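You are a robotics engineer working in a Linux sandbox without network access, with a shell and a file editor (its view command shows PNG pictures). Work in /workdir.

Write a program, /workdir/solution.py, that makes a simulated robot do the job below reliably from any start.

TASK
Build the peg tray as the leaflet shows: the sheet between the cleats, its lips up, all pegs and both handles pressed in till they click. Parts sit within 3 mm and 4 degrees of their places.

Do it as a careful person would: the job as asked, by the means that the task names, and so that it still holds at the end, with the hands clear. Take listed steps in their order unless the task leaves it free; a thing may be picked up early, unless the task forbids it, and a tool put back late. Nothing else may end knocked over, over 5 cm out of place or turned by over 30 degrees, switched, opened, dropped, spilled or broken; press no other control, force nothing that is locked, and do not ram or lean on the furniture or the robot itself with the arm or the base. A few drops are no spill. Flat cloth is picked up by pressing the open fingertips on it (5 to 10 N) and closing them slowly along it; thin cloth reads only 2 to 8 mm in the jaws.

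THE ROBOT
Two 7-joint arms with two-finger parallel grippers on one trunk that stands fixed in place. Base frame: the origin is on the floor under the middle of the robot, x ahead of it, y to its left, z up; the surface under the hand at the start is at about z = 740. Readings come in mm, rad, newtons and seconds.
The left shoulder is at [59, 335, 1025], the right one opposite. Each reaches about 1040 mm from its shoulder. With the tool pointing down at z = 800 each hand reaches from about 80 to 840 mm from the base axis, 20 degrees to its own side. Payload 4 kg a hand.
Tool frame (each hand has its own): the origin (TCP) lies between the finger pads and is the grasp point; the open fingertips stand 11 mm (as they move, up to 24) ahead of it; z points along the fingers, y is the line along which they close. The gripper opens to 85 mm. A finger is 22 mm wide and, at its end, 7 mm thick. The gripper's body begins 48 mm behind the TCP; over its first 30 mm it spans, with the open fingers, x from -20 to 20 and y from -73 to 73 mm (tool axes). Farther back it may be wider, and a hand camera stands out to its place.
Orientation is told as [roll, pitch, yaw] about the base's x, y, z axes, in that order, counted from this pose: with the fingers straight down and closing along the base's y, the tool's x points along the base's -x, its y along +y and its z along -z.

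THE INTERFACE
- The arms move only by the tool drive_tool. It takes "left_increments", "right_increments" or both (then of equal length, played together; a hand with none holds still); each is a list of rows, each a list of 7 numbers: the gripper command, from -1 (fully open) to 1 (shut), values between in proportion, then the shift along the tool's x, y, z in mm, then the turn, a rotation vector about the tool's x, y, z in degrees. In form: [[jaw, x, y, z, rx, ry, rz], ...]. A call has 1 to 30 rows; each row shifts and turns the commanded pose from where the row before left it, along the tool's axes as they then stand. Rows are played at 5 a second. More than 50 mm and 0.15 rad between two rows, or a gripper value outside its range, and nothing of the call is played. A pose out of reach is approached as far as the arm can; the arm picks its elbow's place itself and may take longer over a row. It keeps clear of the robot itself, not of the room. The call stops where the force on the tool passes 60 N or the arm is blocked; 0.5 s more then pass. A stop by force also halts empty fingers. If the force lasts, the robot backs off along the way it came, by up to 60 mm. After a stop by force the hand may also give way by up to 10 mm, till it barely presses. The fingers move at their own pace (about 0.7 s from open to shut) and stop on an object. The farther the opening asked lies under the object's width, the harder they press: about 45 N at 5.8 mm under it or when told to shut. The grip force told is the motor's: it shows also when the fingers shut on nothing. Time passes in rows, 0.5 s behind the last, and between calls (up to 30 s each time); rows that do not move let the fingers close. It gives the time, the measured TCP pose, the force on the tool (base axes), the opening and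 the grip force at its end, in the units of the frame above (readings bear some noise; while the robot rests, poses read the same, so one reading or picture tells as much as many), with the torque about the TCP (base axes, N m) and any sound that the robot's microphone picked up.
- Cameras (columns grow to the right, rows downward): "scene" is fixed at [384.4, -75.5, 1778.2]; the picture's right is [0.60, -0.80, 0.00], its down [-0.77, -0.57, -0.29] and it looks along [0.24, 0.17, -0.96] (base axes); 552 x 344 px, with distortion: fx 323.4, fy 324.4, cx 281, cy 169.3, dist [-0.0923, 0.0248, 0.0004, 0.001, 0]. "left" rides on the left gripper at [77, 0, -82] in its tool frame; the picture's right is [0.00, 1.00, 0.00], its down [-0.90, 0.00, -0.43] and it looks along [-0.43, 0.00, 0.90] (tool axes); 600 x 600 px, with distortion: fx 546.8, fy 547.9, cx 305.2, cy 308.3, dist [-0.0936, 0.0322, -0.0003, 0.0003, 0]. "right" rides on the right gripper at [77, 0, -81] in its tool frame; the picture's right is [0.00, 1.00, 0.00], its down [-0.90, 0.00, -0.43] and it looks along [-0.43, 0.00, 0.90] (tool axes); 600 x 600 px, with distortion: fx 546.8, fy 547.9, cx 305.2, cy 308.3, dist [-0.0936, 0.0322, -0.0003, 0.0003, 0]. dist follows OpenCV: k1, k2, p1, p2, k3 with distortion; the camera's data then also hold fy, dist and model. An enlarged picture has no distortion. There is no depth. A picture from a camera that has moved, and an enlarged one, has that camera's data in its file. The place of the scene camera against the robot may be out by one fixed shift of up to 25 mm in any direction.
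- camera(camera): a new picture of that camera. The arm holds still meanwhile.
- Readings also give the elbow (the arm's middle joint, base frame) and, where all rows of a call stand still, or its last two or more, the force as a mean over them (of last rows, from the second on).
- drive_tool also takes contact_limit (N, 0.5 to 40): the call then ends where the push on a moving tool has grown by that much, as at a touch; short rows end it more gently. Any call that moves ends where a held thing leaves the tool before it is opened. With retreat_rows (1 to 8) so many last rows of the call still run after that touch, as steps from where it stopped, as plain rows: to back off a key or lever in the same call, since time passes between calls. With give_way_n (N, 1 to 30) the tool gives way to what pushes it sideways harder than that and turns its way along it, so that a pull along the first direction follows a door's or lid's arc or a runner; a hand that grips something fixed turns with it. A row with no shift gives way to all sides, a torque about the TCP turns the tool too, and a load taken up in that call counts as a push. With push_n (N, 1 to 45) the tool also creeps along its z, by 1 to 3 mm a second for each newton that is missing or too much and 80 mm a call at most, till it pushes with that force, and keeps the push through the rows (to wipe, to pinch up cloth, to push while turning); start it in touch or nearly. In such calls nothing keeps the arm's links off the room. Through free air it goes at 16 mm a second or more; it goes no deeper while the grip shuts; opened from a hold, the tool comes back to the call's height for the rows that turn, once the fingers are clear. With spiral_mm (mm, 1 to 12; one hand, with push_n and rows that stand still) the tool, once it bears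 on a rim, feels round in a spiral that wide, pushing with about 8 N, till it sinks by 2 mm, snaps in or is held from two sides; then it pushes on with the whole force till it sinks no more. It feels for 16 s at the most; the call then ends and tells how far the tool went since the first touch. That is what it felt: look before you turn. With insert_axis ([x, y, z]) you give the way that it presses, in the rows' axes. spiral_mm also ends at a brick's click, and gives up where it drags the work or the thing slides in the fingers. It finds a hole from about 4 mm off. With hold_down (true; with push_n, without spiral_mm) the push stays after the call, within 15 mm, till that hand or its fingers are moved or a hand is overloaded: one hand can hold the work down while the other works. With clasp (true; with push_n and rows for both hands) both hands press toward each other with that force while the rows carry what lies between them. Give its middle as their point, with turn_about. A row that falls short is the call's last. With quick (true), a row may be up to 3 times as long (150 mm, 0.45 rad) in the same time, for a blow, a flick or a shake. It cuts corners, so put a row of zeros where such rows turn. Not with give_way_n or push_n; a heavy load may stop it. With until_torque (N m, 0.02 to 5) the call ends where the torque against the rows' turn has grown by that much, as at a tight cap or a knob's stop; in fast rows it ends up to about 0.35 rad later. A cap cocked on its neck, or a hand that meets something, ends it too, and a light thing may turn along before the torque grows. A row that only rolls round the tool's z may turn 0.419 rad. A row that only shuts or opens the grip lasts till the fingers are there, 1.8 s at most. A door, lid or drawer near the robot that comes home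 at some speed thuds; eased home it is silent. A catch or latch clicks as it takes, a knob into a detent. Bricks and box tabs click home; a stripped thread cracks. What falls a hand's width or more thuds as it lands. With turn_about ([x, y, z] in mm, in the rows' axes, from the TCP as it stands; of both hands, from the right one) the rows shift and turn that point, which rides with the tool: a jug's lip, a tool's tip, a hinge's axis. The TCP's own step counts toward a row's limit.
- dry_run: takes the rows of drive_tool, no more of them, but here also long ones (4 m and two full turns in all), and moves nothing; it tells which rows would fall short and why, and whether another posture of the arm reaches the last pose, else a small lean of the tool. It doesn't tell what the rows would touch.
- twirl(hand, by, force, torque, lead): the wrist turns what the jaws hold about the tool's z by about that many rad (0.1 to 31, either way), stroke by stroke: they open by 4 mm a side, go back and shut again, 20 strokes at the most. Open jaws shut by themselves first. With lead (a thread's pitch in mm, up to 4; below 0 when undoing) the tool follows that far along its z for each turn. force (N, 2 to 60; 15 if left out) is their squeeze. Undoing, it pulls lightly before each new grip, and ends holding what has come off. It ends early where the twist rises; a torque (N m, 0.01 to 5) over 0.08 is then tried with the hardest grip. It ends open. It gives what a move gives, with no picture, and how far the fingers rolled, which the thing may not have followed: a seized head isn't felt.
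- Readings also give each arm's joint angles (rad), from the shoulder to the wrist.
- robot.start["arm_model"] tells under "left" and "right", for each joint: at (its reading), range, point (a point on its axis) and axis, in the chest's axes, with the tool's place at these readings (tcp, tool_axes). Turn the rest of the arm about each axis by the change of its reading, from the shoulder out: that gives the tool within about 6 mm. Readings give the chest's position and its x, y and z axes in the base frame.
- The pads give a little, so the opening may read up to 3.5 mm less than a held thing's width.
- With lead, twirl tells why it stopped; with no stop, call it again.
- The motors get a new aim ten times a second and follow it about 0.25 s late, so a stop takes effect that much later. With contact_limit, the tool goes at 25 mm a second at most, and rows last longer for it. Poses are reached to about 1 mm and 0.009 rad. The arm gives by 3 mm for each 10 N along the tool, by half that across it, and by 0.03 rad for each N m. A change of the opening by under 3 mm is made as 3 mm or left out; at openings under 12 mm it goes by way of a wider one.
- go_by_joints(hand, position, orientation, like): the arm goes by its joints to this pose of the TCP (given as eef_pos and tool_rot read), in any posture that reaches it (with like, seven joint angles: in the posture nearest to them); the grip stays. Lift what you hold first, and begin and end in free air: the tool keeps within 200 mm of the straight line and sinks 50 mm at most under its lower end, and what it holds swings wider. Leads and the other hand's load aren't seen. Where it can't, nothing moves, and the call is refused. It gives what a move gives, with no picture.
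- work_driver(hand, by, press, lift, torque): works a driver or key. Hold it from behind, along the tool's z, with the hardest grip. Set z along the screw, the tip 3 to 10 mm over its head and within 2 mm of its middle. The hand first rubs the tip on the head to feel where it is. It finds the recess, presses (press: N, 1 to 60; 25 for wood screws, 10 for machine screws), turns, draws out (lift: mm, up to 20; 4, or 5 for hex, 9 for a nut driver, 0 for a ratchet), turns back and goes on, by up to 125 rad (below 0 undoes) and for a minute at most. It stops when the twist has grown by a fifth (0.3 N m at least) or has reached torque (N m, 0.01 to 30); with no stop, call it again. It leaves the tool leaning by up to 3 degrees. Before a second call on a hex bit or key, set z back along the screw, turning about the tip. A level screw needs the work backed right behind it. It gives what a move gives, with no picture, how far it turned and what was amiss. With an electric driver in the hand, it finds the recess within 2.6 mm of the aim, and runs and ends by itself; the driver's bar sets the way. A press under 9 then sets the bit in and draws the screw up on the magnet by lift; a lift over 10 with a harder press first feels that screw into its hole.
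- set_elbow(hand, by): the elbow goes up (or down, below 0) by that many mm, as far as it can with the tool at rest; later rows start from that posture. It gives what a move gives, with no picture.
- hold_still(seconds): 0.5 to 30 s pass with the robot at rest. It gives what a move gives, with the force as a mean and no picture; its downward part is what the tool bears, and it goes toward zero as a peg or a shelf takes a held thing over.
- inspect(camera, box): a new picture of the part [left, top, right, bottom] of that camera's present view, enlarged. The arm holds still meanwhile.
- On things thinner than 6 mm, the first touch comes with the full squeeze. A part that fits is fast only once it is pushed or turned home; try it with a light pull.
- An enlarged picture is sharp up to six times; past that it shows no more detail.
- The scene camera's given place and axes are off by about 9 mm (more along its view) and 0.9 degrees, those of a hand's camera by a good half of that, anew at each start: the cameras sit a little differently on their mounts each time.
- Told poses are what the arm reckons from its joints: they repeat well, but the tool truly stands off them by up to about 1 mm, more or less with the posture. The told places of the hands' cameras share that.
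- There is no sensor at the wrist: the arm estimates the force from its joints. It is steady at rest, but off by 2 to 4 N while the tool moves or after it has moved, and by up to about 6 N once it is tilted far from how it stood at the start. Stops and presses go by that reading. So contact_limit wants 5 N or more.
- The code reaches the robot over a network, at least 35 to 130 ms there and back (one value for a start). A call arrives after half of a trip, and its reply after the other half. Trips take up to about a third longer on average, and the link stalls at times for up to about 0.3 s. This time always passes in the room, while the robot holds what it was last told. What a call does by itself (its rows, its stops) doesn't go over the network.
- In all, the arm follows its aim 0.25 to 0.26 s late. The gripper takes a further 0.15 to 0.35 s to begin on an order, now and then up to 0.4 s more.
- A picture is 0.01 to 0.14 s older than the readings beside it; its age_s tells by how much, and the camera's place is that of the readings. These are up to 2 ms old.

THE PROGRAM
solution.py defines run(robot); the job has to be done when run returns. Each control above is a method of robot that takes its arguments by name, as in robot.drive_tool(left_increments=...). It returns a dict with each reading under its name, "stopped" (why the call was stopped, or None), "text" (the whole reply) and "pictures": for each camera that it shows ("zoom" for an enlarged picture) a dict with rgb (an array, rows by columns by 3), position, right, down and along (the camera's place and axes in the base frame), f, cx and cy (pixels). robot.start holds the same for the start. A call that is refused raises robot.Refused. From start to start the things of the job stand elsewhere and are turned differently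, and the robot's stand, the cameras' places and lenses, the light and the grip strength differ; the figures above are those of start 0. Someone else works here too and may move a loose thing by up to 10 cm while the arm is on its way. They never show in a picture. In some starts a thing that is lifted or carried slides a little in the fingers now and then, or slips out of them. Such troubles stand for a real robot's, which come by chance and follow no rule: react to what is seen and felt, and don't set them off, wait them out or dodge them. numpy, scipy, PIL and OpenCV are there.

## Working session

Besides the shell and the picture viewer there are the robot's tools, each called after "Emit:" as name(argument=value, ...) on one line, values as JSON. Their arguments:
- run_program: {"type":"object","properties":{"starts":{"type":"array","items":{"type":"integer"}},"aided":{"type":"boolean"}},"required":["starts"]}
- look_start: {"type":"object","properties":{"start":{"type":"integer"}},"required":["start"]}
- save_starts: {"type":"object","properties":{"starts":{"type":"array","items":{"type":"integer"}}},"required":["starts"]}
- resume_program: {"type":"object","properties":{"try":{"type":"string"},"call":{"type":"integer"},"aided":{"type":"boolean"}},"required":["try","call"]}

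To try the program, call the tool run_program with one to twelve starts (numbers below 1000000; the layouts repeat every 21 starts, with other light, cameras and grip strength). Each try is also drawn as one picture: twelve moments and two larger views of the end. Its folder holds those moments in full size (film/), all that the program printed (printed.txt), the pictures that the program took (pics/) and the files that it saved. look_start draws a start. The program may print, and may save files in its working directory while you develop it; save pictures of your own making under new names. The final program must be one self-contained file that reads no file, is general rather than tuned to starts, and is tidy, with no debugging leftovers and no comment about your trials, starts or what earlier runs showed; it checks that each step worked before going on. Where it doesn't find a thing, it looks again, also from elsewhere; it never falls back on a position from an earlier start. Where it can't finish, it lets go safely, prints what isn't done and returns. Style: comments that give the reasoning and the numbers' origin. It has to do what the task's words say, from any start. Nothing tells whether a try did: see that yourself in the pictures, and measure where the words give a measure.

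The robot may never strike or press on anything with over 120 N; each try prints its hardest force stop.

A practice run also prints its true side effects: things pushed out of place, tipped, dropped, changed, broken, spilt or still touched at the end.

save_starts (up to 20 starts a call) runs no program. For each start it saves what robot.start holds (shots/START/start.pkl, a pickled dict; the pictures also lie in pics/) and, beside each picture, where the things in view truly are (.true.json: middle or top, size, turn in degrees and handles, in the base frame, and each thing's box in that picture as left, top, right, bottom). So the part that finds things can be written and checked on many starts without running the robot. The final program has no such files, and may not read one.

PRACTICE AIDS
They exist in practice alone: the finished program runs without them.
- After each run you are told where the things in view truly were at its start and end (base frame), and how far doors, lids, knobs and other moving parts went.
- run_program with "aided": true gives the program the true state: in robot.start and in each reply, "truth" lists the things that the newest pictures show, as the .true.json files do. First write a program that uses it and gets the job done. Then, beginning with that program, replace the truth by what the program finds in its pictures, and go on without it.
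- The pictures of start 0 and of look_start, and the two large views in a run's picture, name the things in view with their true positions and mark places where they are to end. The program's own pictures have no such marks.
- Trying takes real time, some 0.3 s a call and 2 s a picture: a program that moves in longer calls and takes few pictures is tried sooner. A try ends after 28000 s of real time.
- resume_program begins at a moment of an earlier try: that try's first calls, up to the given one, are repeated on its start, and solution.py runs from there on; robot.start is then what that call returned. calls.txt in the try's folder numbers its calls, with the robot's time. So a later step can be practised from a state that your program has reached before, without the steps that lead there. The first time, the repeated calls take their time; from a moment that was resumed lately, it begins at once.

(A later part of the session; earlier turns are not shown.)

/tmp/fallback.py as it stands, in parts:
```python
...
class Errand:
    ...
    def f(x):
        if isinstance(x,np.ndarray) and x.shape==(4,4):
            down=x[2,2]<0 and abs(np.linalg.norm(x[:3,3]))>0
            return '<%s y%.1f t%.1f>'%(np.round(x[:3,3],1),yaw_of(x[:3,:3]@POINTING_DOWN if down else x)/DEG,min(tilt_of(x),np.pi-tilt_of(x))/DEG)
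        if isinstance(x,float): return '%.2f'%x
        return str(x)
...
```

Emit:
run_program(starts=[117,118,119,120,121,122,123,124,125,126,127,128])

```text
start 117: the program ran to its end; ended at 713 s after 417 calls; force stops 0; side effects: none; picture: runs/059_start117/film.png
truly, at the start (base frame, mm): tray board middle [711.0, 255.0, 750.0], turned -92.0 degrees; facing sheet middle [738.0, 602.0, 749.0], turned 6.0 degrees; locating peg middle [555.0, -52.0, 761.0], turned -90.0 degrees; locating peg middle [555.0, -100.0, 761.0], turned -90.0 degrees; locating peg middle [555.0, -148.0, 761.0], turned -90.0 degrees; locating peg middle [605.0, -52.0, 761.0], turned -90.0 degrees; locating peg middle [605.0, -100.0, 761.0], turned -90.0 degrees; locating peg middle [605.0, -148.0, 761.0], turned -90.0 degrees; carrying handle middle [740.0, -65.0, 775.0], turned -90.0 degrees; carrying handle middle [740.0, -135.0, 775.0], turned -90.0 degrees
truly, at the end (base frame, mm): tray board middle [711.0, 256.0, 750.0], turned -92.0 degrees; facing sheet middle [711.0, 256.0, 765.0], turned -92.0 degrees; locating peg middle [659.0, 158.0, 761.0], turned -63.0 degrees; locating peg middle [662.0, 257.0, 761.0], turned -61.0 degrees; locating peg middle [665.0, 357.0, 761.0], turned -50.0 degrees; locating peg middle [757.0, 154.0, 762.0], turned -61.0 degrees; locating peg middle [760.0, 254.0, 761.0], turned -51.0 degrees; locating peg middle [763.0, 354.0, 761.0], turned -51.0 degrees; carrying handle middle [716.0, 413.0, 775.0], turned -92.0 degrees; carrying handle middle [706.0, 99.0, 775.0], turned -92.0 degrees
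The tray is built.

start 118: the program ran to its end; ended at 702 s after 385 calls; force stops 0; side effects: none; picture: runs/059_start118/film.png
truly, at the start (base frame, mm): tray board middle [719.0, 179.0, 750.0], turned 102.0 degrees; facing sheet middle [725.0, 514.0, 749.0], turned -14.0 degrees; locating peg middle [555.0, -52.0, 761.0], turned -90.0 degrees; locating peg middle [555.0, -100.0, 761.0], turned -90.0 degrees; locating peg middle [555.0, -148.0, 761.0], turned -90.0 degrees; locating peg middle [605.0, -52.0, 761.0], turned -90.0 degrees; locating peg middle [605.0, -100.0, 761.0], turned -90.0 degrees; locating peg middle [605.0, -148.0, 761.0], turned -90.0 degrees; carrying handle middle [740.0, -65.0, 775.0], turned -90.0 degrees; carrying handle middle [740.0, -135.0, 775.0], turned -90.0 degrees
truly, at the end (base frame, mm): tray board middle [720.0, 179.0, 750.0], turned 103.0 degrees; facing sheet middle [720.0, 179.0, 765.0], turned -77.0 degrees; locating peg middle [694.0, 70.0, 761.0], turned -77.0 degrees; locating peg middle [672.0, 168.0, 761.0], turned -67.0 degrees; locating peg middle [650.0, 266.0, 762.0], turned -49.0 degrees; locating peg middle [789.0, 92.0, 762.0], turned -71.0 degrees; locating peg middle [768.0, 189.0, 762.0], turned -58.0 degrees; locating peg middle [746.0, 287.0, 762.0], turned -57.0 degrees; carrying handle middle [686.0, 332.0, 775.0], turned -77.0 degrees; carrying handle middle [754.0, 25.0, 775.0], turned -77.0 degrees
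The tray is built.

start 119: the program ran to its end; ended at 700 s after 387 calls; force stops 0; side effects: none; picture: runs/059_start119/film.png
truly, at the start (base frame, mm): tray board middle [694.0, 180.0, 750.0], turned 7.0 degrees; facing sheet middle [692.0, 449.0, 749.0], turned 175.0 degrees; locating peg middle [555.0, -2.0, 761.0], turned -90.0 degrees; locating peg middle [555.0, -50.0, 761.0], turned -90.0 degrees; locating peg middle [555.0, -98.0, 761.0], turned -90.0 degrees; locating peg middle [605.0, -2.0, 761.0], turned -90.0 degrees; locating peg middle [605.0, -50.0, 761.0], turned -90.0 degrees; locating peg middle [605.0, -98.0, 761.0], turned -90.0 degrees; carrying handle middle [740.0, -15.0, 775.0], turned -90.0 degrees; carrying handle middle [740.0, -85.0, 775.0], turned -90.0 degrees
truly, at the end (base frame, mm): tray board middle [695.0, 180.0, 750.0], turned 6.0 degrees; facing sheet middle [695.0, 181.0, 765.0], turned -174.0 degrees; locating peg middle [590.0, 217.0, 761.0], turned -69.0 degrees; locating peg middle [689.0, 229.0, 761.0], turned -62.0 degrees; locating peg middle [789.0, 240.0, 761.0], turned -52.0 degrees; locating peg middle [601.0, 120.0, 762.0], turned -85.0 degrees; locating peg middle [700.0, 131.0, 762.0], turned -63.0 degrees; locating peg middle [800.0, 143.0, 761.0], turned -63.0 degrees; carrying handle middle [851.0, 198.0, 775.0], turned 7.0 degrees; carrying handle middle [539.0, 162.0, 775.0], turned 7.0 degrees
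The tray is built.

start 120: the program ran to its end; ended at 1080 s after 499 calls; force stops 0; side effects: none; picture: runs/059_start120/film.png
truly, at the start (base frame, mm): tray board middle [737.0, 67.0, 750.0], turned 97.0 degrees; facing sheet middle [686.0, 496.0, 749.0], turned -44.0 degrees; locating peg middle [555.0, -152.0, 761.0], turned -90.0 degrees; locating peg middle [555.0, -200.0, 761.0], turned -90.0 degrees; locating peg middle [555.0, -248.0, 761.0], turned -90.0 degrees; locating peg middle [605.0, -152.0, 761.0], turned -90.0 degrees; locating peg middle [605.0, -200.0, 761.0], turned -90.0 degrees; locating peg middle [605.0, -248.0, 761.0], turned -90.0 degrees; carrying handle middle [740.0, -165.0, 775.0], turned -90.0 degrees; carrying handle middle [740.0, -235.0, 775.0], turned -90.0 degrees
truly, at the end (base frame, mm): tray board middle [736.0, 66.0, 750.0], turned 97.0 degrees; facing sheet middle [737.0, 67.0, 765.0], turned -83.0 degrees; locating peg middle [701.0, -39.0, 762.0], turned -63.0 degrees; locating peg middle [688.0, 60.0, 762.0], turned -65.0 degrees; locating peg middle [675.0, 159.0, 762.0], turned -54.0 degrees; locating peg middle [798.0, -26.0, 761.0], turned 7.0 degrees; locating peg middle [785.0, 73.0, 762.0], turned -72.0 degrees; locating peg middle [772.0, 172.0, 762.0], turned -53.0 degrees; carrying handle middle [716.0, 222.0, 775.0], turned -83.0 degrees; carrying handle middle [757.0, -89.0, 775.0], turned -83.0 degrees
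peg: it slipped out of the jaws
The tray is built.

start 121: the program ran to its end; ended at 725 s after 395 calls; force stops 0; side effects: none; picture: runs/059_start121/film.png
truly, at the start (base frame, mm): tray board middle [699.0, 248.0, 750.0], turned 7.0 degrees; facing sheet middle [698.0, 619.0, 749.0], turned 36.0 degrees; locating peg middle [555.0, -52.0, 761.0], turned -90.0 degrees; locating peg middle [555.0, -100.0, 761.0], turned -90.0 degrees; locating peg middle [555.0, -148.0, 761.0], turned -90.0 degrees; locating peg middle [605.0, -52.0, 761.0], turned -90.0 degrees; locating peg middle [605.0, -100.0, 761.0], turned -90.0 degrees; locating peg middle [605.0, -148.0, 761.0], turned -90.0 degrees; carrying handle middle [740.0, -65.0, 775.0], turned -90.0 degrees; carrying handle middle [740.0, -135.0, 775.0], turned -90.0 degrees
truly, at the end (base frame, mm): tray board middle [700.0, 248.0, 750.0], turned 7.0 degrees; facing sheet middle [700.0, 248.0, 765.0], turned 7.0 degrees; locating peg middle [594.0, 284.0, 761.0], turned -52.0 degrees; locating peg middle [693.0, 297.0, 762.0], turned -53.0 degrees; locating peg middle [793.0, 309.0, 761.0], turned -53.0 degrees; locating peg middle [606.0, 187.0, 761.0], turned -63.0 degrees; locating peg middle [706.0, 199.0, 761.0], turned -62.0 degrees; locating peg middle [805.0, 212.0, 762.0], turned -63.0 degrees; carrying handle middle [855.0, 267.0, 775.0], turned 7.0 degrees; carrying handle middle [544.0, 229.0, 775.0], turned 7.0 degrees
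The tray is built.

start 122: the program ran to its end; ended at 734 s after 402 calls; force stops 0; side effects: none; picture: runs/059_start122/film.png
truly, at the start (base frame, mm): tray board middle [686.0, 162.0, 750.0], turned -10.0 degrees; facing sheet middle [660.0, 575.0, 749.0], turned -112.0 degrees; locating peg middle [555.0, -2.0, 761.0], turned -90.0 degrees; locating peg middle [555.0, -50.0, 761.0], turned -90.0 degrees; locating peg middle [555.0, -98.0, 761.0], turned -90.0 degrees; locating peg middle [605.0, -2.0, 761.0], turned -90.0 degrees; locating peg middle [605.0, -50.0, 761.0], turned -90.0 degrees; locating peg middle [605.0, -98.0, 761.0], turned -90.0 degrees; carrying handle middle [740.0, -15.0, 775.0], turned -90.0 degrees; carrying handle middle [740.0, -85.0, 775.0], turned -90.0 degrees
truly, at the end (base frame, mm): tray board middle [687.0, 161.0, 750.0], turned -10.0 degrees; facing sheet middle [687.0, 161.0, 765.0], turned 170.0 degrees; locating peg middle [777.0, 95.0, 762.0], turned -78.0 degrees; locating peg middle [679.0, 112.0, 762.0], turned -71.0 degrees; locating peg middle [580.0, 130.0, 762.0], turned -68.0 degrees; locating peg middle [794.0, 192.0, 761.0], turned -70.0 degrees; locating peg middle [696.0, 209.0, 762.0], turned -59.0 degrees; locating peg middle [597.0, 226.0, 761.0], turned -60.0 degrees; carrying handle middle [842.0, 134.0, 775.0], turned -10.0 degrees; carrying handle middle [532.0, 188.0, 775.0], turned -10.0 degrees
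The tray is built.

start 123: the program ran to its end; ended at 679 s after 416 calls; force stops 0; side effects: none; picture: runs/059_start123/film.png
truly, at the start (base frame, mm): tray board middle [677.0, 202.0, 750.0], turned 71.0 degrees; facing sheet middle [709.0, 561.0, 749.0], turned -177.0 degrees; locating peg middle [555.0, -52.0, 761.0], turned -90.0 degrees; locating peg middle [555.0, -100.0, 761.0], turned -90.0 degrees; locating peg middle [555.0, -148.0, 761.0], turned -90.0 degrees; locating peg middle [605.0, -52.0, 761.0], turned -90.0 degrees; locating peg middle [605.0, -100.0, 761.0], turned -90.0 degrees; locating peg middle [605.0, -148.0, 761.0], turned -90.0 degrees; carrying handle middle [740.0, -65.0, 775.0], turned -90.0 degrees; carrying handle middle [740.0, -135.0, 775.0], turned -90.0 degrees
truly, at the end (base frame, mm): tray board middle [677.0, 203.0, 750.0], turned 71.0 degrees; facing sheet middle [677.0, 204.0, 765.0], turned -109.0 degrees; locating peg middle [598.0, 124.0, 761.0], turned -69.0 degrees; locating peg middle [631.0, 219.0, 761.0], turned -58.0 degrees; locating peg middle [664.0, 314.0, 762.0], turned -48.0 degrees; locating peg middle [691.0, 93.0, 762.0], turned -68.0 degrees; locating peg middle [724.0, 187.0, 761.0], turned -58.0 degrees; locating peg middle [756.0, 282.0, 761.0], turned -58.0 degrees; carrying handle middle [728.0, 352.0, 775.0], turned -109.0 degrees; carrying handle middle [626.0, 55.0, 775.0], turned -109.0 degrees
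The tray is built.

start 124: the program ran to its end; ended at 690 s after 386 calls; force stops 0; side effects: none; picture: runs/059_start124/film.png
truly, at the start (base frame, mm): tray board middle [713.0, 188.0, 750.0], turned -61.0 degrees; facing sheet middle [667.0, 532.0, 749.0], turned -11.0 degrees; locating peg middle [555.0, -52.0, 761.0], turned -90.0 degrees; locating peg middle [555.0, -100.0, 761.0], turned -90.0 degrees; locating peg middle [555.0, -148.0, 761.0], turned -90.0 degrees; locating peg middle [605.0, -52.0, 761.0], turned -90.0 degrees; locating peg middle [605.0, -100.0, 761.0], turned -90.0 degrees; locating peg middle [605.0, -148.0, 761.0], turned -90.0 degrees; carrying handle middle [740.0, -65.0, 775.0], turned -90.0 degrees; carrying handle middle [740.0, -135.0, 775.0], turned -90.0 degrees
truly, at the end (base frame, mm): tray board middle [713.0, 188.0, 750.0], turned -61.0 degrees; facing sheet middle [713.0, 188.0, 765.0], turned -61.0 degrees; locating peg middle [718.0, 77.0, 761.0], turned -74.0 degrees; locating peg middle [670.0, 165.0, 761.0], turned -58.0 degrees; locating peg middle [622.0, 252.0, 762.0], turned -59.0 degrees; locating peg middle [804.0, 124.0, 762.0], turned -60.0 degrees; locating peg middle [756.0, 212.0, 761.0], turned -61.0 degrees; locating peg middle [708.0, 300.0, 761.0], turned -51.0 degrees; carrying handle middle [638.0, 326.0, 775.0], turned -61.0 degrees; carrying handle middle [789.0, 51.0, 775.0], turned -61.0 degrees
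The tray is built.

start 125: the program ran to its end; ended at 1133 s after 527 calls; force stops 0; side effects: none; picture: runs/059_start125/film.png
truly, at the start (base frame, mm): tray board middle [662.0, 161.0, 750.0], turned 83.0 degrees; facing sheet middle [713.0, 483.0, 749.0], turned -9.0 degrees; locating peg middle [555.0, -102.0, 761.0], turned -90.0 degrees; locating peg middle [555.0, -150.0, 761.0], turned -90.0 degrees; locating peg middle [555.0, -198.0, 761.0], turned -90.0 degrees; locating peg middle [605.0, -102.0, 761.0], turned -90.0 degrees; locating peg middle [605.0, -150.0, 761.0], turned -90.0 degrees; locating peg middle [605.0, -198.0, 761.0], turned -90.0 degrees; carrying handle middle [740.0, -115.0, 775.0], turned -90.0 degrees; carrying handle middle [740.0, -185.0, 775.0], turned -90.0 degrees
truly, at the end (base frame, mm): tray board middle [662.0, 161.0, 750.0], turned 83.0 degrees; facing sheet middle [663.0, 161.0, 765.0], turned -97.0 degrees; locating peg middle [602.0, 68.0, 761.0], turned -76.0 degrees; locating peg middle [614.0, 167.0, 761.0], turned -58.0 degrees; locating peg middle [625.0, 266.0, 761.0], turned -54.0 degrees; locating peg middle [700.0, 57.0, 762.0], turned -76.0 degrees; locating peg middle [711.0, 156.0, 761.0], turned -66.0 degrees; locating peg middle [722.0, 255.0, 761.0], turned -55.0 degrees; carrying handle middle [680.0, 317.0, 775.0], turned -96.0 degrees; carrying handle middle [645.0, 5.0, 775.0], turned -97.0 degrees
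handle: it slipped out of the jaws
The tray is built.

start 126: the program ran to its end; ended at 806 s after 463 calls; force stops 0; side effects: none; picture: runs/059_start126/film.png
truly, at the start (base frame, mm): tray board middle [682.0, 187.0, 750.0], turned -110.0 degrees; facing sheet middle [685.0, 534.0, 749.0], turned 174.0 degrees; locating peg middle [555.0, -52.0, 761.0], turned -90.0 degrees; locating peg middle [555.0, -100.0, 761.0], turned -90.0 degrees; locating peg middle [555.0, -148.0, 761.0], turned -90.0 degrees; locating peg middle [605.0, -52.0, 761.0], turned -90.0 degrees; locating peg middle [605.0, -100.0, 761.0], turned -90.0 degrees; locating peg middle [605.0, -148.0, 761.0], turned -90.0 degrees; carrying handle middle [740.0, -65.0, 775.0], turned -90.0 degrees; carrying handle middle [740.0, -135.0, 775.0], turned -90.0 degrees
truly, at the end (base frame, mm): tray board middle [683.0, 188.0, 750.0], turned -110.0 degrees; facing sheet middle [683.0, 188.0, 765.0], turned -110.0 degrees; locating peg middle [602.0, 111.0, 761.0], turned -75.0 degrees; locating peg middle [637.0, 205.0, 761.0], turned -61.0 degrees; locating peg middle [672.0, 298.0, 762.0], turned -49.0 degrees; locating peg middle [694.0, 77.0, 761.0], turned -79.0 degrees; locating peg middle [729.0, 171.0, 762.0], turned -59.0 degrees; locating peg middle [763.0, 264.0, 761.0], turned -62.0 degrees; carrying handle middle [737.0, 335.0, 775.0], turned -110.0 degrees; carrying handle middle [628.0, 40.0, 775.0], turned -110.0 degrees
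The tray is built.

start 127: the program ran to its end; ended at 692 s after 393 calls; force stops 0; side effects: none; picture: runs/059_start127/film.png
truly, at the start (base frame, mm): tray board middle [651.0, 194.0, 750.0], turned -82.0 degrees; facing sheet middle [670.0, 601.0, 749.0], turned 67.0 degrees; locating peg middle [555.0, -52.0, 761.0], turned -90.0 degrees; locating peg middle [555.0, -100.0, 761.0], turned -90.0 degrees; locating peg middle [555.0, -148.0, 761.0], turned -90.0 degrees; locating peg middle [605.0, -52.0, 761.0], turned -90.0 degrees; locating peg middle [605.0, -100.0, 761.0], turned -90.0 degrees; locating peg middle [605.0, -148.0, 761.0], turned -90.0 degrees; carrying handle middle [740.0, -65.0, 775.0], turned -90.0 degrees; carrying handle middle [740.0, -135.0, 775.0], turned -90.0 degrees
truly, at the end (base frame, mm): tray board middle [652.0, 195.0, 750.0], turned -82.0 degrees; facing sheet middle [652.0, 195.0, 765.0], turned 99.0 degrees; locating peg middle [618.0, 89.0, 761.0], turned -74.0 degrees; locating peg middle [603.0, 188.0, 761.0], turned -63.0 degrees; locating peg middle [589.0, 287.0, 762.0], turned -50.0 degrees; locating peg middle [715.0, 103.0, 761.0], turned -81.0 degrees; locating peg middle [700.0, 202.0, 761.0], turned -60.0 degrees; locating peg middle [686.0, 301.0, 762.0], turned -50.0 degrees; carrying handle middle [629.0, 350.0, 775.0], turned -82.0 degrees; carrying handle middle [675.0, 39.0, 775.0], turned -82.0 degrees
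The tray is built.

start 128: the program ran to its end; ended at 712 s after 382 calls; force stops 0; side effects: none; picture: runs/059_start128/film.png
truly, at the start (base frame, mm): tray board middle [705.0, 181.0, 750.0], turned 1.0 degrees; facing sheet middle [738.0, 419.0, 749.0], turned -179.0 degrees; locating peg middle [555.0, -102.0, 761.0], turned -90.0 degrees; locating peg middle [555.0, -150.0, 761.0], turned -90.0 degrees; locating peg middle [555.0, -198.0, 761.0], turned -90.0 degrees; locating peg middle [605.0, -102.0, 761.0], turned -90.0 degrees; locating peg middle [605.0, -150.0, 761.0], turned -90.0 degrees; locating peg middle [605.0, -198.0, 761.0], turned -90.0 degrees; carrying handle middle [740.0, -115.0, 775.0], turned -90.0 degrees; carrying handle middle [740.0, -185.0, 775.0], turned -90.0 degrees
truly, at the end (base frame, mm): tray board middle [707.0, 182.0, 750.0], turned 1.0 degrees; facing sheet middle [707.0, 182.0, 765.0], turned -179.0 degrees; locating peg middle [606.0, 229.0, 761.0], turned -57.0 degrees; locating peg middle [706.0, 231.0, 761.0], turned -58.0 degrees; locating peg middle [806.0, 233.0, 761.0], turned -48.0 degrees; locating peg middle [608.0, 131.0, 761.0], turned -68.0 degrees; locating peg middle [708.0, 133.0, 761.0], turned -68.0 degrees; locating peg middle [808.0, 135.0, 761.0], turned -67.0 degrees; carrying handle middle [864.0, 185.0, 775.0], turned 1.0 degrees; carrying handle middle [550.0, 179.0, 775.0], turned 1.0 degrees
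The tray is built.
```

```bash
cd /workdir; cat > /tmp/chk.py <<'E'
import numpy as np
R={117:((711,256,-92),(711,256,-92),[(659,158),(662,257),(665,357),(757,154),(760,254),(763,354)],[(716,413,-92),(706,99,-92)]),
118:((720,179,103),(720,179,-77),[(694,70),(672,168),(650,266),(789,92),(768,189),(746,287)],[(686,332,-77),(754,25,-77)]),
119:((695,180,6),(695,181,-174),[(590,217),(689,229),(789,240),(601,120),(700,131),(800,143)],[(851,198,7),(539,162,7)]),
120:((736,66,97),(737,67,-83),[(701,-39),(688,60),(675,159),(798,-26),(785,73),(772,172)],[(716,222,-83),(757,-89,-83)]),
121:((700,248,7),(700,248,7),[(594,284),(693,297),(793,309),(606,187),(706,199),(805,212)],[(855,267,7),(544,229,7)]),
122:((687,161,-10),(687,161,170),[(777,95),(679,112),(580,130),(794,192),(696,209),(597,226)],[(842,134,-10),(532,188,-10)]),
123:((677,203,71),(677,204,-109),[(598,124),(631,219),(664,314),(691,93),(724,187),(756,282)],[(728,352,-109),(626,55,-109)]),
124:((713,188,-61),(713,188,-61),[(718,77),(670,165),(622,252),(804,124),(756,212),(708,300)],[(638,326,-61),(789,51,-61)]),
125:((662,161,83),(663,161,-97),[(602,68),(614,167),(625,266),(700,57),(711,156),(722,255)],[(680,317,-96),(645,5,-97)]),
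126:((683,188,-110),(683,188,-110),[(602,111),(637,205),(672,298),(694,77),(729,171),(763,264)],[(737,335,-110),(628,40,-110)]),
127:((652,195,-82),(652,195,99),[(618,89),(603,188),(589,287),(715,103),(700,202),(686,301)],[(629,350,-82),(675,39,-82)]),
128:((707,182,1),(707,182,-179),[(606,229),(706,231),(806,233),(608,131),(708,133),(808,135)],[(864,185,1),(550,179,1)])}
for s,(b,sh,P,H) in R.items():
    a=np.radians(b[2]); M=np.array([[np.cos(a),-np.sin(a)],[np.sin(a),np.cos(a)]]); f=lambda p:(np.array(p[:2])-b[:2])@M
    holes=np.array([[x,y] for x in(-100,0,100) for y in(-49,49)]); w=lambda d:abs((d+90)%180-90)
    D=np.array([np.linalg.norm(holes-f(p),axis=1) for p in P])
    print(s,'sheet %.1f mm %d deg'%(np.linalg.norm(f(sh)),w(sh[2]-b[2])),'pegs max %.1f, %d holes'%(D.min(1).max(),len(set(D.argmin(1)))),'handles max %.1f mm %d deg'%(max(np.linalg.norm(abs(f(h))-[157,0]) for h in H),max(w(h[2]-b[2]) for h in H)))
E
python3 /tmp/chk.py
```

```text
117 sheet 0.0 mm 0 deg pegs max 0.8, 6 holes handles max 0.5 mm 0 deg
118 sheet 0.0 mm 0 deg pegs max 1.4, 6 holes handles max 1.7 mm 0 deg
119 sheet 1.0 mm 0 deg pegs max 1.3, 6 holes handles max 1.6 mm 1 deg
120 sheet 1.4 mm 0 deg pegs max 1.7, 6 holes handles max 2.0 mm 0 deg
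121 sheet 0.0 mm 0 deg pegs max 1.1, 6 holes handles max 0.8 mm 0 deg
122 sheet 0.0 mm 0 deg pegs max 0.9, 6 holes handles max 0.5 mm 0 deg
123 sheet 1.0 mm 0 deg pegs max 0.9, 6 holes handles max 0.6 mm 0 deg
124 sheet 0.0 mm 0 deg pegs max 1.0, 6 holes handles max 1.3 mm 0 deg
125 sheet 1.0 mm 0 deg pegs max 2.0, 6 holes handles max 2.1 mm 1 deg
126 sheet 0.0 mm 0 deg pegs max 1.2, 6 holes handles max 1.4 mm 0 deg
127 sheet 0.0 mm 1 deg pegs max 0.6, 6 holes handles max 1.3 mm 0 deg
128 sheet 0.0 mm 0 deg pegs max 0.3, 6 holes handles max 0.3 mm 0 deg
```

View /workdir/runs/059_start125/film.png

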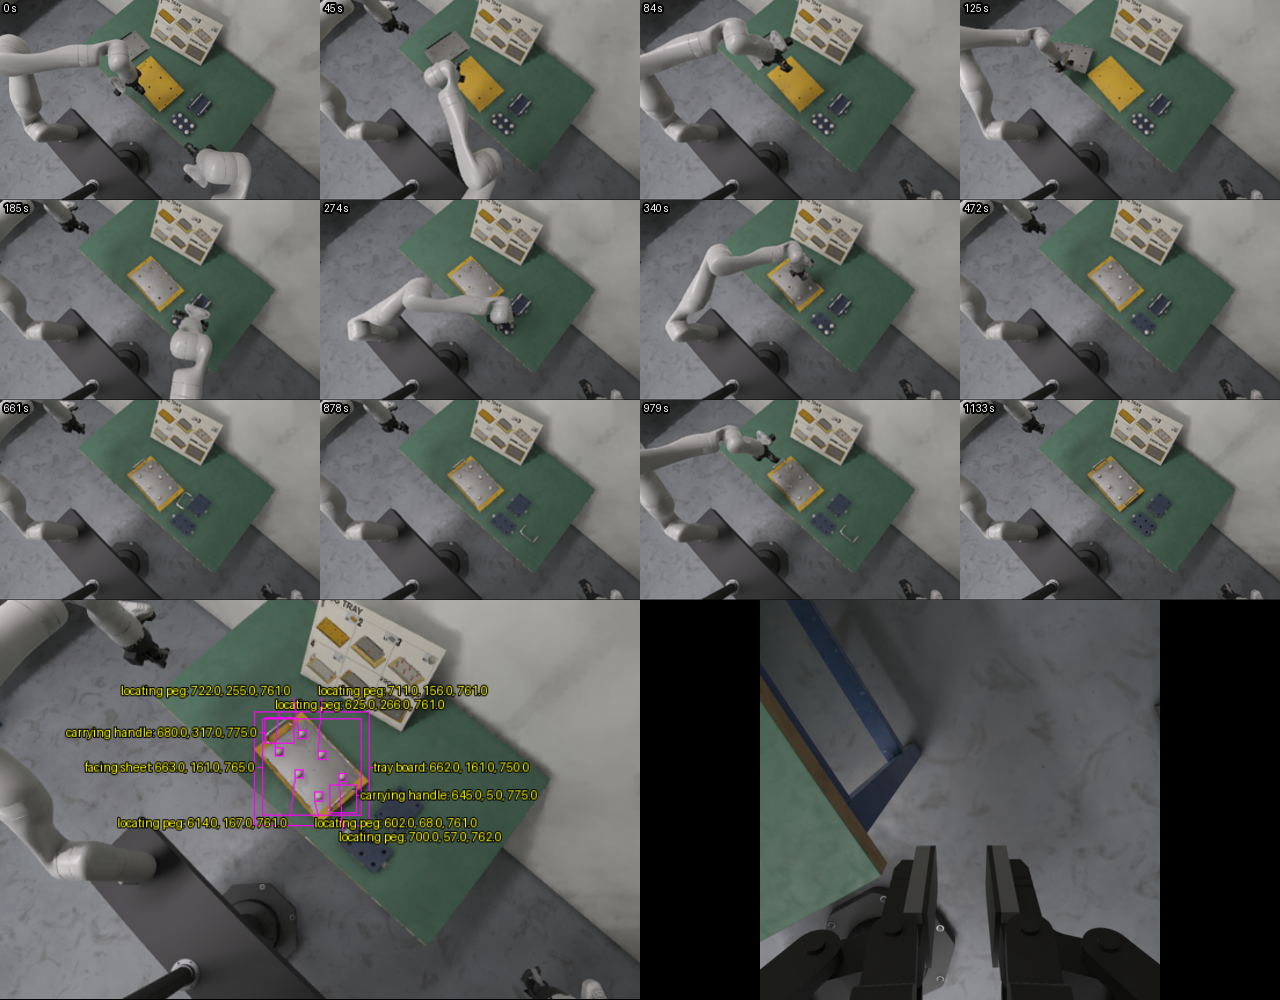

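Emit:
run_program(starts=[129,130,131,132,133,134,135,136,137,138,139,140])

```text
start 129: the program ran to its end; ended at 838 s after 436 calls; force stops 0; side effects: none; picture: runs/060_start129/film.png
truly, at the start (base frame, mm): tray board middle [693.0, 244.0, 750.0], turned 170.0 degrees; facing sheet middle [705.0, 599.0, 749.0], turned -128.0 degrees; locating peg middle [555.0, -52.0, 761.0], turned -90.0 degrees; locating peg middle [555.0, -100.0, 761.0], turned -90.0 degrees; locating peg middle [555.0, -148.0, 761.0], turned -90.0 degrees; locating peg middle [605.0, -52.0, 761.0], turned -90.0 degrees; locating peg middle [605.0, -100.0, 761.0], turned -90.0 degrees; locating peg middle [605.0, -148.0, 761.0], turned -90.0 degrees; carrying handle middle [740.0, -65.0, 775.0], turned -90.0 degrees; carrying handle middle [740.0, -135.0, 775.0], turned -90.0 degrees
truly, at the end (base frame, mm): tray board middle [694.0, 242.0, 750.0], turned 171.0 degrees; facing sheet middle [694.0, 242.0, 765.0], turned 170.0 degrees; locating peg middle [785.0, 177.0, 761.0], turned -58.0 degrees; locating peg middle [686.0, 194.0, 762.0], turned -58.0 degrees; locating peg middle [587.0, 210.0, 761.0], turned -59.0 degrees; locating peg middle [801.0, 274.0, 761.0], turned -59.0 degrees; locating peg middle [702.0, 290.0, 762.0], turned -48.0 degrees; locating peg middle [604.0, 307.0, 762.0], turned -48.0 degrees; carrying handle middle [849.0, 216.0, 775.0], turned -9.0 degrees; carrying handle middle [539.0, 268.0, 775.0], turned -10.0 degrees
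The tray is built.

start 130: the program ran to its end; ended at 778 s after 418 calls; force stops 0; side effects: none; picture: runs/060_start130/film.png
truly, at the start (base frame, mm): tray board middle [669.0, 129.0, 750.0], turned -99.0 degrees; facing sheet middle [792.0, 478.0, 749.0], turned -1.0 degrees; locating peg middle [555.0, -102.0, 761.0], turned -90.0 degrees; locating peg middle [555.0, -150.0, 761.0], turned -90.0 degrees; locating peg middle [555.0, -198.0, 761.0], turned -90.0 degrees; locating peg middle [605.0, -102.0, 761.0], turned -90.0 degrees; locating peg middle [605.0, -150.0, 761.0], turned -90.0 degrees; locating peg middle [605.0, -198.0, 761.0], turned -90.0 degrees; carrying handle middle [740.0, -115.0, 775.0], turned -90.0 degrees; carrying handle middle [740.0, -185.0, 775.0], turned -90.0 degrees
truly, at the end (base frame, mm): tray board middle [670.0, 128.0, 750.0], turned -100.0 degrees; facing sheet middle [670.0, 128.0, 765.0], turned 80.0 degrees; locating peg middle [605.0, 38.0, 761.0], turned -78.0 degrees; locating peg middle [622.0, 136.0, 761.0], turned -66.0 degrees; locating peg middle [638.0, 235.0, 762.0], turned -50.0 degrees; locating peg middle [702.0, 21.0, 761.0], turned -79.0 degrees; locating peg middle [718.0, 120.0, 761.0], turned -68.0 degrees; locating peg middle [735.0, 218.0, 761.0], turned -58.0 degrees; carrying handle middle [696.0, 283.0, 775.0], turned -99.0 degrees; carrying handle middle [644.0, -27.0, 775.0], turned -100.0 degrees
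The tray is built.

start 131: the program ran to its end; ended at 923 s after 459 calls; force stops 0; side effects: none; picture: runs/060_start131/film.png
truly, at the start (base frame, mm): tray board middle [671.0, 146.0, 750.0], turned -2.0 degrees; facing sheet middle [744.0, 428.0, 749.0], turned -3.0 degrees; locating peg middle [555.0, -152.0, 761.0], turned -90.0 degrees; locating peg middle [555.0, -200.0, 761.0], turned -90.0 degrees; locating peg middle [555.0, -248.0, 761.0], turned -90.0 degrees; locating peg middle [605.0, -152.0, 761.0], turned -90.0 degrees; locating peg middle [605.0, -200.0, 761.0], turned -90.0 degrees; locating peg middle [605.0, -248.0, 761.0], turned -90.0 degrees; carrying handle middle [740.0, -165.0, 775.0], turned -90.0 degrees; carrying handle middle [740.0, -235.0, 775.0], turned -90.0 degrees
truly, at the end (base frame, mm): tray board middle [672.0, 145.0, 750.0], turned -1.0 degrees; facing sheet middle [673.0, 144.0, 765.0], turned -1.0 degrees; locating peg middle [771.0, 93.0, 761.0], turned -54.0 degrees; locating peg middle [671.0, 96.0, 762.0], turned -64.0 degrees; locating peg middle [571.0, 98.0, 762.0], turned -62.0 degrees; locating peg middle [773.0, 191.0, 761.0], turned -61.0 degrees; locating peg middle [673.0, 194.0, 761.0], turned -59.0 degrees; locating peg middle [574.0, 196.0, 761.0], turned -51.0 degrees; carrying handle middle [829.0, 141.0, 775.0], turned -1.0 degrees; carrying handle middle [515.0, 149.0, 775.0], turned -1.0 degrees
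peg: it slipped out of the jaws
The tray is built.

start 132: the program ran to its end; ended at 748 s after 410 calls; force stops 0; side effects: none; picture: runs/060_start132/film.png
truly, at the start (base frame, mm): tray board middle [679.0, 174.0, 750.0], turned 145.0 degrees; facing sheet middle [732.0, 572.0, 749.0], turned -170.0 degrees; locating peg middle [555.0, -52.0, 761.0], turned -90.0 degrees; locating peg middle [555.0, -100.0, 761.0], turned -90.0 degrees; locating peg middle [555.0, -148.0, 761.0], turned -90.0 degrees; locating peg middle [605.0, -52.0, 761.0], turned -90.0 degrees; locating peg middle [605.0, -100.0, 761.0], turned -90.0 degrees; locating peg middle [605.0, -148.0, 761.0], turned -90.0 degrees; carrying handle middle [740.0, -65.0, 775.0], turned -90.0 degrees; carrying handle middle [740.0, -135.0, 775.0], turned -90.0 degrees
truly, at the end (base frame, mm): tray board middle [681.0, 175.0, 750.0], turned 145.0 degrees; facing sheet middle [681.0, 175.0, 765.0], turned 145.0 degrees; locating peg middle [735.0, 78.0, 762.0], turned -77.0 degrees; locating peg middle [653.0, 135.0, 762.0], turned -59.0 degrees; locating peg middle [571.0, 192.0, 762.0], turned -61.0 degrees; locating peg middle [791.0, 158.0, 761.0], turned -74.0 degrees; locating peg middle [709.0, 215.0, 762.0], turned -64.0 degrees; locating peg middle [626.0, 272.0, 762.0], turned -54.0 degrees; carrying handle middle [810.0, 85.0, 775.0], turned -35.0 degrees; carrying handle middle [552.0, 264.0, 775.0], turned -35.0 degrees
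sheet: the jaws shut to 0.0 mm instead of 0.8 to 3.2
The tray is built.

start 133: the program ran to its end; ended at 767 s after 399 calls; force stops 0; side effects: none; picture: runs/060_start133/film.png
truly, at the start (base frame, mm): tray board middle [698.0, 247.0, 750.0], turned -18.0 degrees; facing sheet middle [727.0, 528.0, 749.0], turned 173.0 degrees; locating peg middle [555.0, -2.0, 761.0], turned -90.0 degrees; locating peg middle [555.0, -50.0, 761.0], turned -90.0 degrees; locating peg middle [555.0, -98.0, 761.0], turned -90.0 degrees; locating peg middle [605.0, -2.0, 761.0], turned -90.0 degrees; locating peg middle [605.0, -50.0, 761.0], turned -90.0 degrees; locating peg middle [605.0, -98.0, 761.0], turned -90.0 degrees; carrying handle middle [740.0, -15.0, 775.0], turned -90.0 degrees; carrying handle middle [740.0, -85.0, 775.0], turned -90.0 degrees
truly, at the end (base frame, mm): tray board middle [698.0, 247.0, 750.0], turned -18.0 degrees; facing sheet middle [697.0, 246.0, 765.0], turned 162.0 degrees; locating peg middle [778.0, 169.0, 762.0], turned -69.0 degrees; locating peg middle [683.0, 200.0, 761.0], turned -53.0 degrees; locating peg middle [587.0, 231.0, 761.0], turned -58.0 degrees; locating peg middle [808.0, 263.0, 761.0], turned -68.0 degrees; locating peg middle [713.0, 293.0, 762.0], turned -68.0 degrees; locating peg middle [617.0, 324.0, 761.0], turned -46.0 degrees; carrying handle middle [847.0, 199.0, 775.0], turned -17.0 degrees; carrying handle middle [548.0, 295.0, 775.0], turned -18.0 degrees
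The tray is built.

start 134: the program ran to its end; ended at 802 s after 424 calls; force stops 0; side effects: none; picture: runs/060_start134/film.png
truly, at the start (base frame, mm): tray board middle [738.0, 173.0, 750.0], turned -22.0 degrees; facing sheet middle [758.0, 534.0, 749.0], turned -41.0 degrees; locating peg middle [605.0, -102.0, 761.0], turned -90.0 degrees; locating peg middle [605.0, -150.0, 761.0], turned -90.0 degrees; locating peg middle [605.0, -198.0, 761.0], turned -90.0 degrees; locating peg middle [655.0, -102.0, 761.0], turned -90.0 degrees; locating peg middle [655.0, -150.0, 761.0], turned -90.0 degrees; locating peg middle [655.0, -198.0, 761.0], turned -90.0 degrees; carrying handle middle [790.0, -115.0, 775.0], turned -90.0 degrees; carrying handle middle [790.0, -185.0, 775.0], turned -90.0 degrees
truly, at the end (base frame, mm): tray board middle [738.0, 172.0, 750.0], turned -22.0 degrees; facing sheet middle [738.0, 171.0, 765.0], turned 158.0 degrees; locating peg middle [812.0, 89.0, 762.0], turned -72.0 degrees; locating peg middle [720.0, 126.0, 761.0], turned -74.0 degrees; locating peg middle [627.0, 164.0, 762.0], turned -63.0 degrees; locating peg middle [849.0, 180.0, 762.0], turned -61.0 degrees; locating peg middle [756.0, 217.0, 761.0], turned -61.0 degrees; locating peg middle [663.0, 255.0, 762.0], turned -56.0 degrees; carrying handle middle [884.0, 113.0, 775.0], turned -22.0 degrees; carrying handle middle [592.0, 230.0, 775.0], turned -22.0 degrees
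The tray is built.

start 135: the program ran to its end; ended at 897 s after 453 calls; force stops 0; side effects: none; picture: runs/060_start135/film.png
truly, at the start (base frame, mm): tray board middle [639.0, 195.0, 750.0], turned -81.0 degrees; facing sheet middle [694.0, 549.0, 749.0], turned 9.0 degrees; locating peg middle [555.0, -52.0, 761.0], turned -90.0 degrees; locating peg middle [555.0, -100.0, 761.0], turned -90.0 degrees; locating peg middle [555.0, -148.0, 761.0], turned -90.0 degrees; locating peg middle [605.0, -52.0, 761.0], turned -90.0 degrees; locating peg middle [605.0, -100.0, 761.0], turned -90.0 degrees; locating peg middle [605.0, -148.0, 761.0], turned -90.0 degrees; carrying handle middle [740.0, -65.0, 775.0], turned -90.0 degrees; carrying handle middle [740.0, -135.0, 775.0], turned -90.0 degrees
truly, at the end (base frame, mm): tray board middle [639.0, 194.0, 750.0], turned -81.0 degrees; facing sheet middle [638.0, 194.0, 765.0], turned 100.0 degrees; locating peg middle [607.0, 88.0, 761.0], turned -71.0 degrees; locating peg middle [590.0, 186.0, 761.0], turned -65.0 degrees; locating peg middle [574.0, 285.0, 762.0], turned -60.0 degrees; locating peg middle [703.0, 104.0, 762.0], turned -72.0 degrees; locating peg middle [687.0, 202.0, 761.0], turned -56.0 degrees; locating peg middle [671.0, 301.0, 762.0], turned -49.0 degrees; carrying handle middle [613.0, 349.0, 775.0], turned -81.0 degrees; carrying handle middle [664.0, 39.0, 775.0], turned -81.0 degrees
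peg: it slipped out of the jaws
The tray is built.

start 136: the program ran to its end; ended at 709 s after 379 calls; force stops 0; side effects: none; picture: runs/060_start136/film.png
truly, at the start (base frame, mm): tray board middle [682.0, 126.0, 750.0], turned 10.0 degrees; facing sheet middle [687.0, 440.0, 749.0], turned 16.0 degrees; locating peg middle [555.0, -102.0, 761.0], turned -90.0 degrees; locating peg middle [555.0, -150.0, 761.0], turned -90.0 degrees; locating peg middle [555.0, -198.0, 761.0], turned -90.0 degrees; locating peg middle [605.0, -102.0, 761.0], turned -90.0 degrees; locating peg middle [605.0, -150.0, 761.0], turned -90.0 degrees; locating peg middle [605.0, -198.0, 761.0], turned -90.0 degrees; carrying handle middle [740.0, -115.0, 775.0], turned -90.0 degrees; carrying handle middle [740.0, -185.0, 775.0], turned -90.0 degrees
truly, at the end (base frame, mm): tray board middle [682.0, 125.0, 750.0], turned 9.0 degrees; facing sheet middle [682.0, 124.0, 765.0], turned 9.0 degrees; locating peg middle [576.0, 157.0, 761.0], turned -73.0 degrees; locating peg middle [675.0, 173.0, 761.0], turned -52.0 degrees; locating peg middle [773.0, 189.0, 761.0], turned -53.0 degrees; locating peg middle [592.0, 60.0, 762.0], turned -70.0 degrees; locating peg middle [690.0, 76.0, 761.0], turned -69.0 degrees; locating peg middle [789.0, 93.0, 761.0], turned -70.0 degrees; carrying handle middle [837.0, 150.0, 775.0], turned 9.0 degrees; carrying handle middle [528.0, 99.0, 775.0], turned 9.0 degrees
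The tray is built.

start 137: the program ran to its end; ended at 747 s after 420 calls; force stops 0; side effects: none; picture: runs/060_start137/film.png
truly, at the start (base frame, mm): tray board middle [743.0, 156.0, 750.0], turned 15.0 degrees; facing sheet middle [771.0, 458.0, 749.0], turned 21.0 degrees; locating peg middle [605.0, -102.0, 761.0], turned -90.0 degrees; locating peg middle [605.0, -150.0, 761.0], turned -90.0 degrees; locating peg middle [605.0, -198.0, 761.0], turned -90.0 degrees; locating peg middle [655.0, -102.0, 761.0], turned -90.0 degrees; locating peg middle [655.0, -150.0, 761.0], turned -90.0 degrees; locating peg middle [655.0, -198.0, 761.0], turned -90.0 degrees; carrying handle middle [790.0, -115.0, 775.0], turned -90.0 degrees; carrying handle middle [790.0, -185.0, 775.0], turned -90.0 degrees
truly, at the end (base frame, mm): tray board middle [743.0, 158.0, 750.0], turned 15.0 degrees; facing sheet middle [744.0, 157.0, 765.0], turned 15.0 degrees; locating peg middle [634.0, 179.0, 761.0], turned -63.0 degrees; locating peg middle [731.0, 205.0, 762.0], turned -63.0 degrees; locating peg middle [827.0, 231.0, 761.0], turned -46.0 degrees; locating peg middle [660.0, 84.0, 762.0], turned -73.0 degrees; locating peg middle [757.0, 110.0, 762.0], turned -64.0 degrees; locating peg middle [853.0, 137.0, 761.0], turned -64.0 degrees; carrying handle middle [895.0, 199.0, 775.0], turned 15.0 degrees; carrying handle middle [592.0, 117.0, 775.0], turned 15.0 degrees
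sheet: it slipped out of the jaws
The tray is built.

start 138: the program ran to its end; ended at 733 s after 419 calls; force stops 0; side effects: none; picture: runs/060_start138/film.png
truly, at the start (base frame, mm): tray board middle [711.0, 255.0, 750.0], turned -92.0 degrees; facing sheet middle [738.0, 602.0, 749.0], turned 6.0 degrees; locating peg middle [555.0, -52.0, 761.0], turned -90.0 degrees; locating peg middle [555.0, -100.0, 761.0], turned -90.0 degrees; locating peg middle [555.0, -148.0, 761.0], turned -90.0 degrees; locating peg middle [605.0, -52.0, 761.0], turned -90.0 degrees; locating peg middle [605.0, -100.0, 761.0], turned -90.0 degrees; locating peg middle [605.0, -148.0, 761.0], turned -90.0 degrees; carrying handle middle [740.0, -65.0, 775.0], turned -90.0 degrees; carrying handle middle [740.0, -135.0, 775.0], turned -90.0 degrees
truly, at the end (base frame, mm): tray board middle [711.0, 256.0, 750.0], turned -92.0 degrees; facing sheet middle [711.0, 256.0, 765.0], turned -92.0 degrees; locating peg middle [659.0, 158.0, 762.0], turned -62.0 degrees; locating peg middle [662.0, 258.0, 762.0], turned -61.0 degrees; locating peg middle [665.0, 358.0, 761.0], turned -48.0 degrees; locating peg middle [757.0, 155.0, 761.0], turned -71.0 degrees; locating peg middle [760.0, 255.0, 761.0], turned -52.0 degrees; locating peg middle [763.0, 355.0, 761.0], turned -51.0 degrees; carrying handle middle [715.0, 413.0, 775.0], turned -92.0 degrees; carrying handle middle [706.0, 99.0, 775.0], turned -92.0 degrees
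The tray is built.

start 139: the program ran to its end; ended at 707 s after 393 calls; force stops 0; side effects: none; picture: runs/060_start139/film.png
truly, at the start (base frame, mm): tray board middle [719.0, 179.0, 750.0], turned 102.0 degrees; facing sheet middle [725.0, 514.0, 749.0], turned -14.0 degrees; locating peg middle [555.0, -52.0, 761.0], turned -90.0 degrees; locating peg middle [555.0, -100.0, 761.0], turned -90.0 degrees; locating peg middle [555.0, -148.0, 761.0], turned -90.0 degrees; locating peg middle [605.0, -52.0, 761.0], turned -90.0 degrees; locating peg middle [605.0, -100.0, 761.0], turned -90.0 degrees; locating peg middle [605.0, -148.0, 761.0], turned -90.0 degrees; carrying handle middle [740.0, -65.0, 775.0], turned -90.0 degrees; carrying handle middle [740.0, -135.0, 775.0], turned -90.0 degrees
truly, at the end (base frame, mm): tray board middle [721.0, 179.0, 750.0], turned 102.0 degrees; facing sheet middle [721.0, 179.0, 765.0], turned -78.0 degrees; locating peg middle [694.0, 71.0, 761.0], turned -72.0 degrees; locating peg middle [673.0, 168.0, 761.0], turned -70.0 degrees; locating peg middle [651.0, 266.0, 761.0], turned -50.0 degrees; locating peg middle [790.0, 92.0, 761.0], turned -75.0 degrees; locating peg middle [768.0, 189.0, 761.0], turned -57.0 degrees; locating peg middle [747.0, 287.0, 762.0], turned -60.0 degrees; carrying handle middle [687.0, 332.0, 775.0], turned -78.0 degrees; carrying handle middle [754.0, 26.0, 775.0], turned -78.0 degrees
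The tray is built.

start 140: the program ran to its end; ended at 705 s after 390 calls; force stops 0; side effects: none; picture: runs/060_start140/film.png
truly, at the start (base frame, mm): tray board middle [694.0, 180.0, 750.0], turned 7.0 degrees; facing sheet middle [692.0, 449.0, 749.0], turned 175.0 degrees; locating peg middle [555.0, -2.0, 761.0], turned -90.0 degrees; locating peg middle [555.0, -50.0, 761.0], turned -90.0 degrees; locating peg middle [555.0, -98.0, 761.0], turned -90.0 degrees; locating peg middle [605.0, -2.0, 761.0], turned -90.0 degrees; locating peg middle [605.0, -50.0, 761.0], turned -90.0 degrees; locating peg middle [605.0, -98.0, 761.0], turned -90.0 degrees; carrying handle middle [740.0, -15.0, 775.0], turned -90.0 degrees; carrying handle middle [740.0, -85.0, 775.0], turned -90.0 degrees
truly, at the end (base frame, mm): tray board middle [695.0, 181.0, 750.0], turned 7.0 degrees; facing sheet middle [695.0, 181.0, 765.0], turned -173.0 degrees; locating peg middle [590.0, 218.0, 761.0], turned -64.0 degrees; locating peg middle [689.0, 230.0, 761.0], turned -66.0 degrees; locating peg middle [788.0, 242.0, 762.0], turned -54.0 degrees; locating peg middle [601.0, 121.0, 761.0], turned -85.0 degrees; locating peg middle [701.0, 133.0, 761.0], turned -63.0 degrees; locating peg middle [800.0, 145.0, 762.0], turned -62.0 degrees; carrying handle middle [851.0, 200.0, 775.0], turned 7.0 degrees; carrying handle middle [539.0, 163.0, 775.0], turned 7.0 degrees
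The tray is built.
```

```bash
cd /workdir; python3 - <<'E'
s=open('/tmp/chk.py').read()
i=s.index('R={'); j=s.index('for s,')
R='''R={129:((694,242,171),(694,242,170),[(785,177),(686,194),(587,210),(801,274),(702,290),(604,307)],[(849,216,-9),(539,268,-10)]),
130:((670,128,-100),(670,128,80),[(605,38),(622,136),(638,235),(702,21),(718,120),(735,218)],[(696,283,-99),(644,-27,-100)]),
131:((672,145,-1),(673,144,-1),[(771,93),(671,96),(571,98),(773,191),(673,194),(574,196)],[(829,141,-1),(515,149,-1)]),
132:((681,175,145),(681,175,145),[(735,78),(653,135),(571,192),(791,158),(709,215),(626,272)],[(810,85,-35),(552,264,-35)]),
133:((698,247,-18),(697,246,162),[(778,169),(683,200),(587,231),(808,263),(713,293),(617,324)],[(847,199,-17),(548,295,-18)]),
134:((738,172,-22),(738,171,158),[(812,89),(720,126),(627,164),(849,180),(756,217),(663,255)],[(884,113,-22),(592,230,-22)]),
135:((639,194,-81),(638,194,100),[(607,88),(590,186),(574,285),(703,104),(687,202),(671,301)],[(613,349,-81),(664,39,-81)]),
136:((682,125,9),(682,124,9),[(576,157),(675,173),(773,189),(592,60),(690,76),(789,93)],[(837,150,9),(528,99,9)]),
137:((743,158,15),(744,157,15),[(634,179),(731,205),(827,231),(660,84),(757,110),(853,137)],[(895,199,15),(592,117,15)]),
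138:((711,256,-92),(711,256,-92),[(659,158),(662,258),(665,358),(757,155),(760,255),(763,355)],[(715,413,-92),(706,99,-92)]),
139:((721,179,102),(721,179,-78),[(694,71),(673,168),(651,266),(790,92),(768,189),(747,287)],[(687,332,-78),(754,26,-78)]),
140:((695,181,7),(695,181,-173),[(590,218),(689,230),(788,242),(601,121),(701,133),(800,145)],[(851,200,7),(539,163,7)])}
'''
exec(s[:i]+R+s[j:])
E
ls runs/060_start132/pics | grep png | sed -n '18,30p' | tr '\n' ' '; sed -n '42,70p' runs/060_start132/calls.txt | tr '\n' ';'
```

```text
129 sheet 0.0 mm 1 deg pegs max 1.5, 6 holes handles max 1.4 mm 1 deg
130 sheet 0.0 mm 0 deg pegs max 1.1, 6 holes handles max 1.3 mm 1 deg
131 sheet 1.4 mm 0 deg pegs max 1.3, 6 holes handles max 1.3 mm 0 deg
132 sheet 0.0 mm 0 deg pegs max 1.3, 6 holes handles max 1.1 mm 0 deg
133 sheet 1.4 mm 0 deg pegs max 1.2, 6 holes handles max 0.9 mm 1 deg
134 sheet 1.0 mm 0 deg pegs max 0.7, 6 holes handles max 0.9 mm 0 deg
135 sheet 1.0 mm 1 deg pegs max 1.1, 6 holes handles max 1.4 mm 0 deg
136 sheet 1.0 mm 0 deg pegs max 1.5, 6 holes handles max 1.8 mm 0 deg
137 sheet 1.4 mm 0 deg pegs max 1.5, 6 holes handles max 0.7 mm 0 deg
138 sheet 0.0 mm 0 deg pegs max 0.9, 6 holes handles max 1.5 mm 0 deg
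139 sheet 0.0 mm 0 deg pegs max 1.4, 6 holes handles max 1.5 mm 0 deg
140 sheet 0.0 mm 0 deg pegs max 1.1, 6 holes handles max 1.1 mm 0 deg
043_left.png 046_left.png 050_left.png 069_left.png 071_left.png 075_left.png 096_right.png 110_right.png 112_right.png 114_right.png 116_right.png 118_right.png 121_right.png 42 109.6 s drive_tool;43 111.8 s drive_tool;44 114.5 s drive_tool;45 115.5 s drive_tool;46 116.7 s drive_tool;47 117.9 s drive_tool;48 119.5 s drive_tool;49 121.1 s drive_tool;50 123.4 s go_by_joints;51 125.2 s drive_tool;52 128.4 s drive_tool;53 128.6 s camera;54 133.3 s drive_tool;55 133.4 s camera;56 137.2 s drive_tool;57 139.8 s drive_tool;58 139.9 s camera;59 141.6 s drive_tool;60 142.6 s drive_tool;61 144.8 s drive_tool;62 147.1 s drive_tool;63 148.1 s drive_tool;64 149.5 s drive_tool;65 151.8 s drive_tool;66 153.2 s drive_tool;67 154.6 s drive_tool;68 156.0 s drive_tool;69 157.4 s drive_tool;70 158.8 s drive_tool;
```

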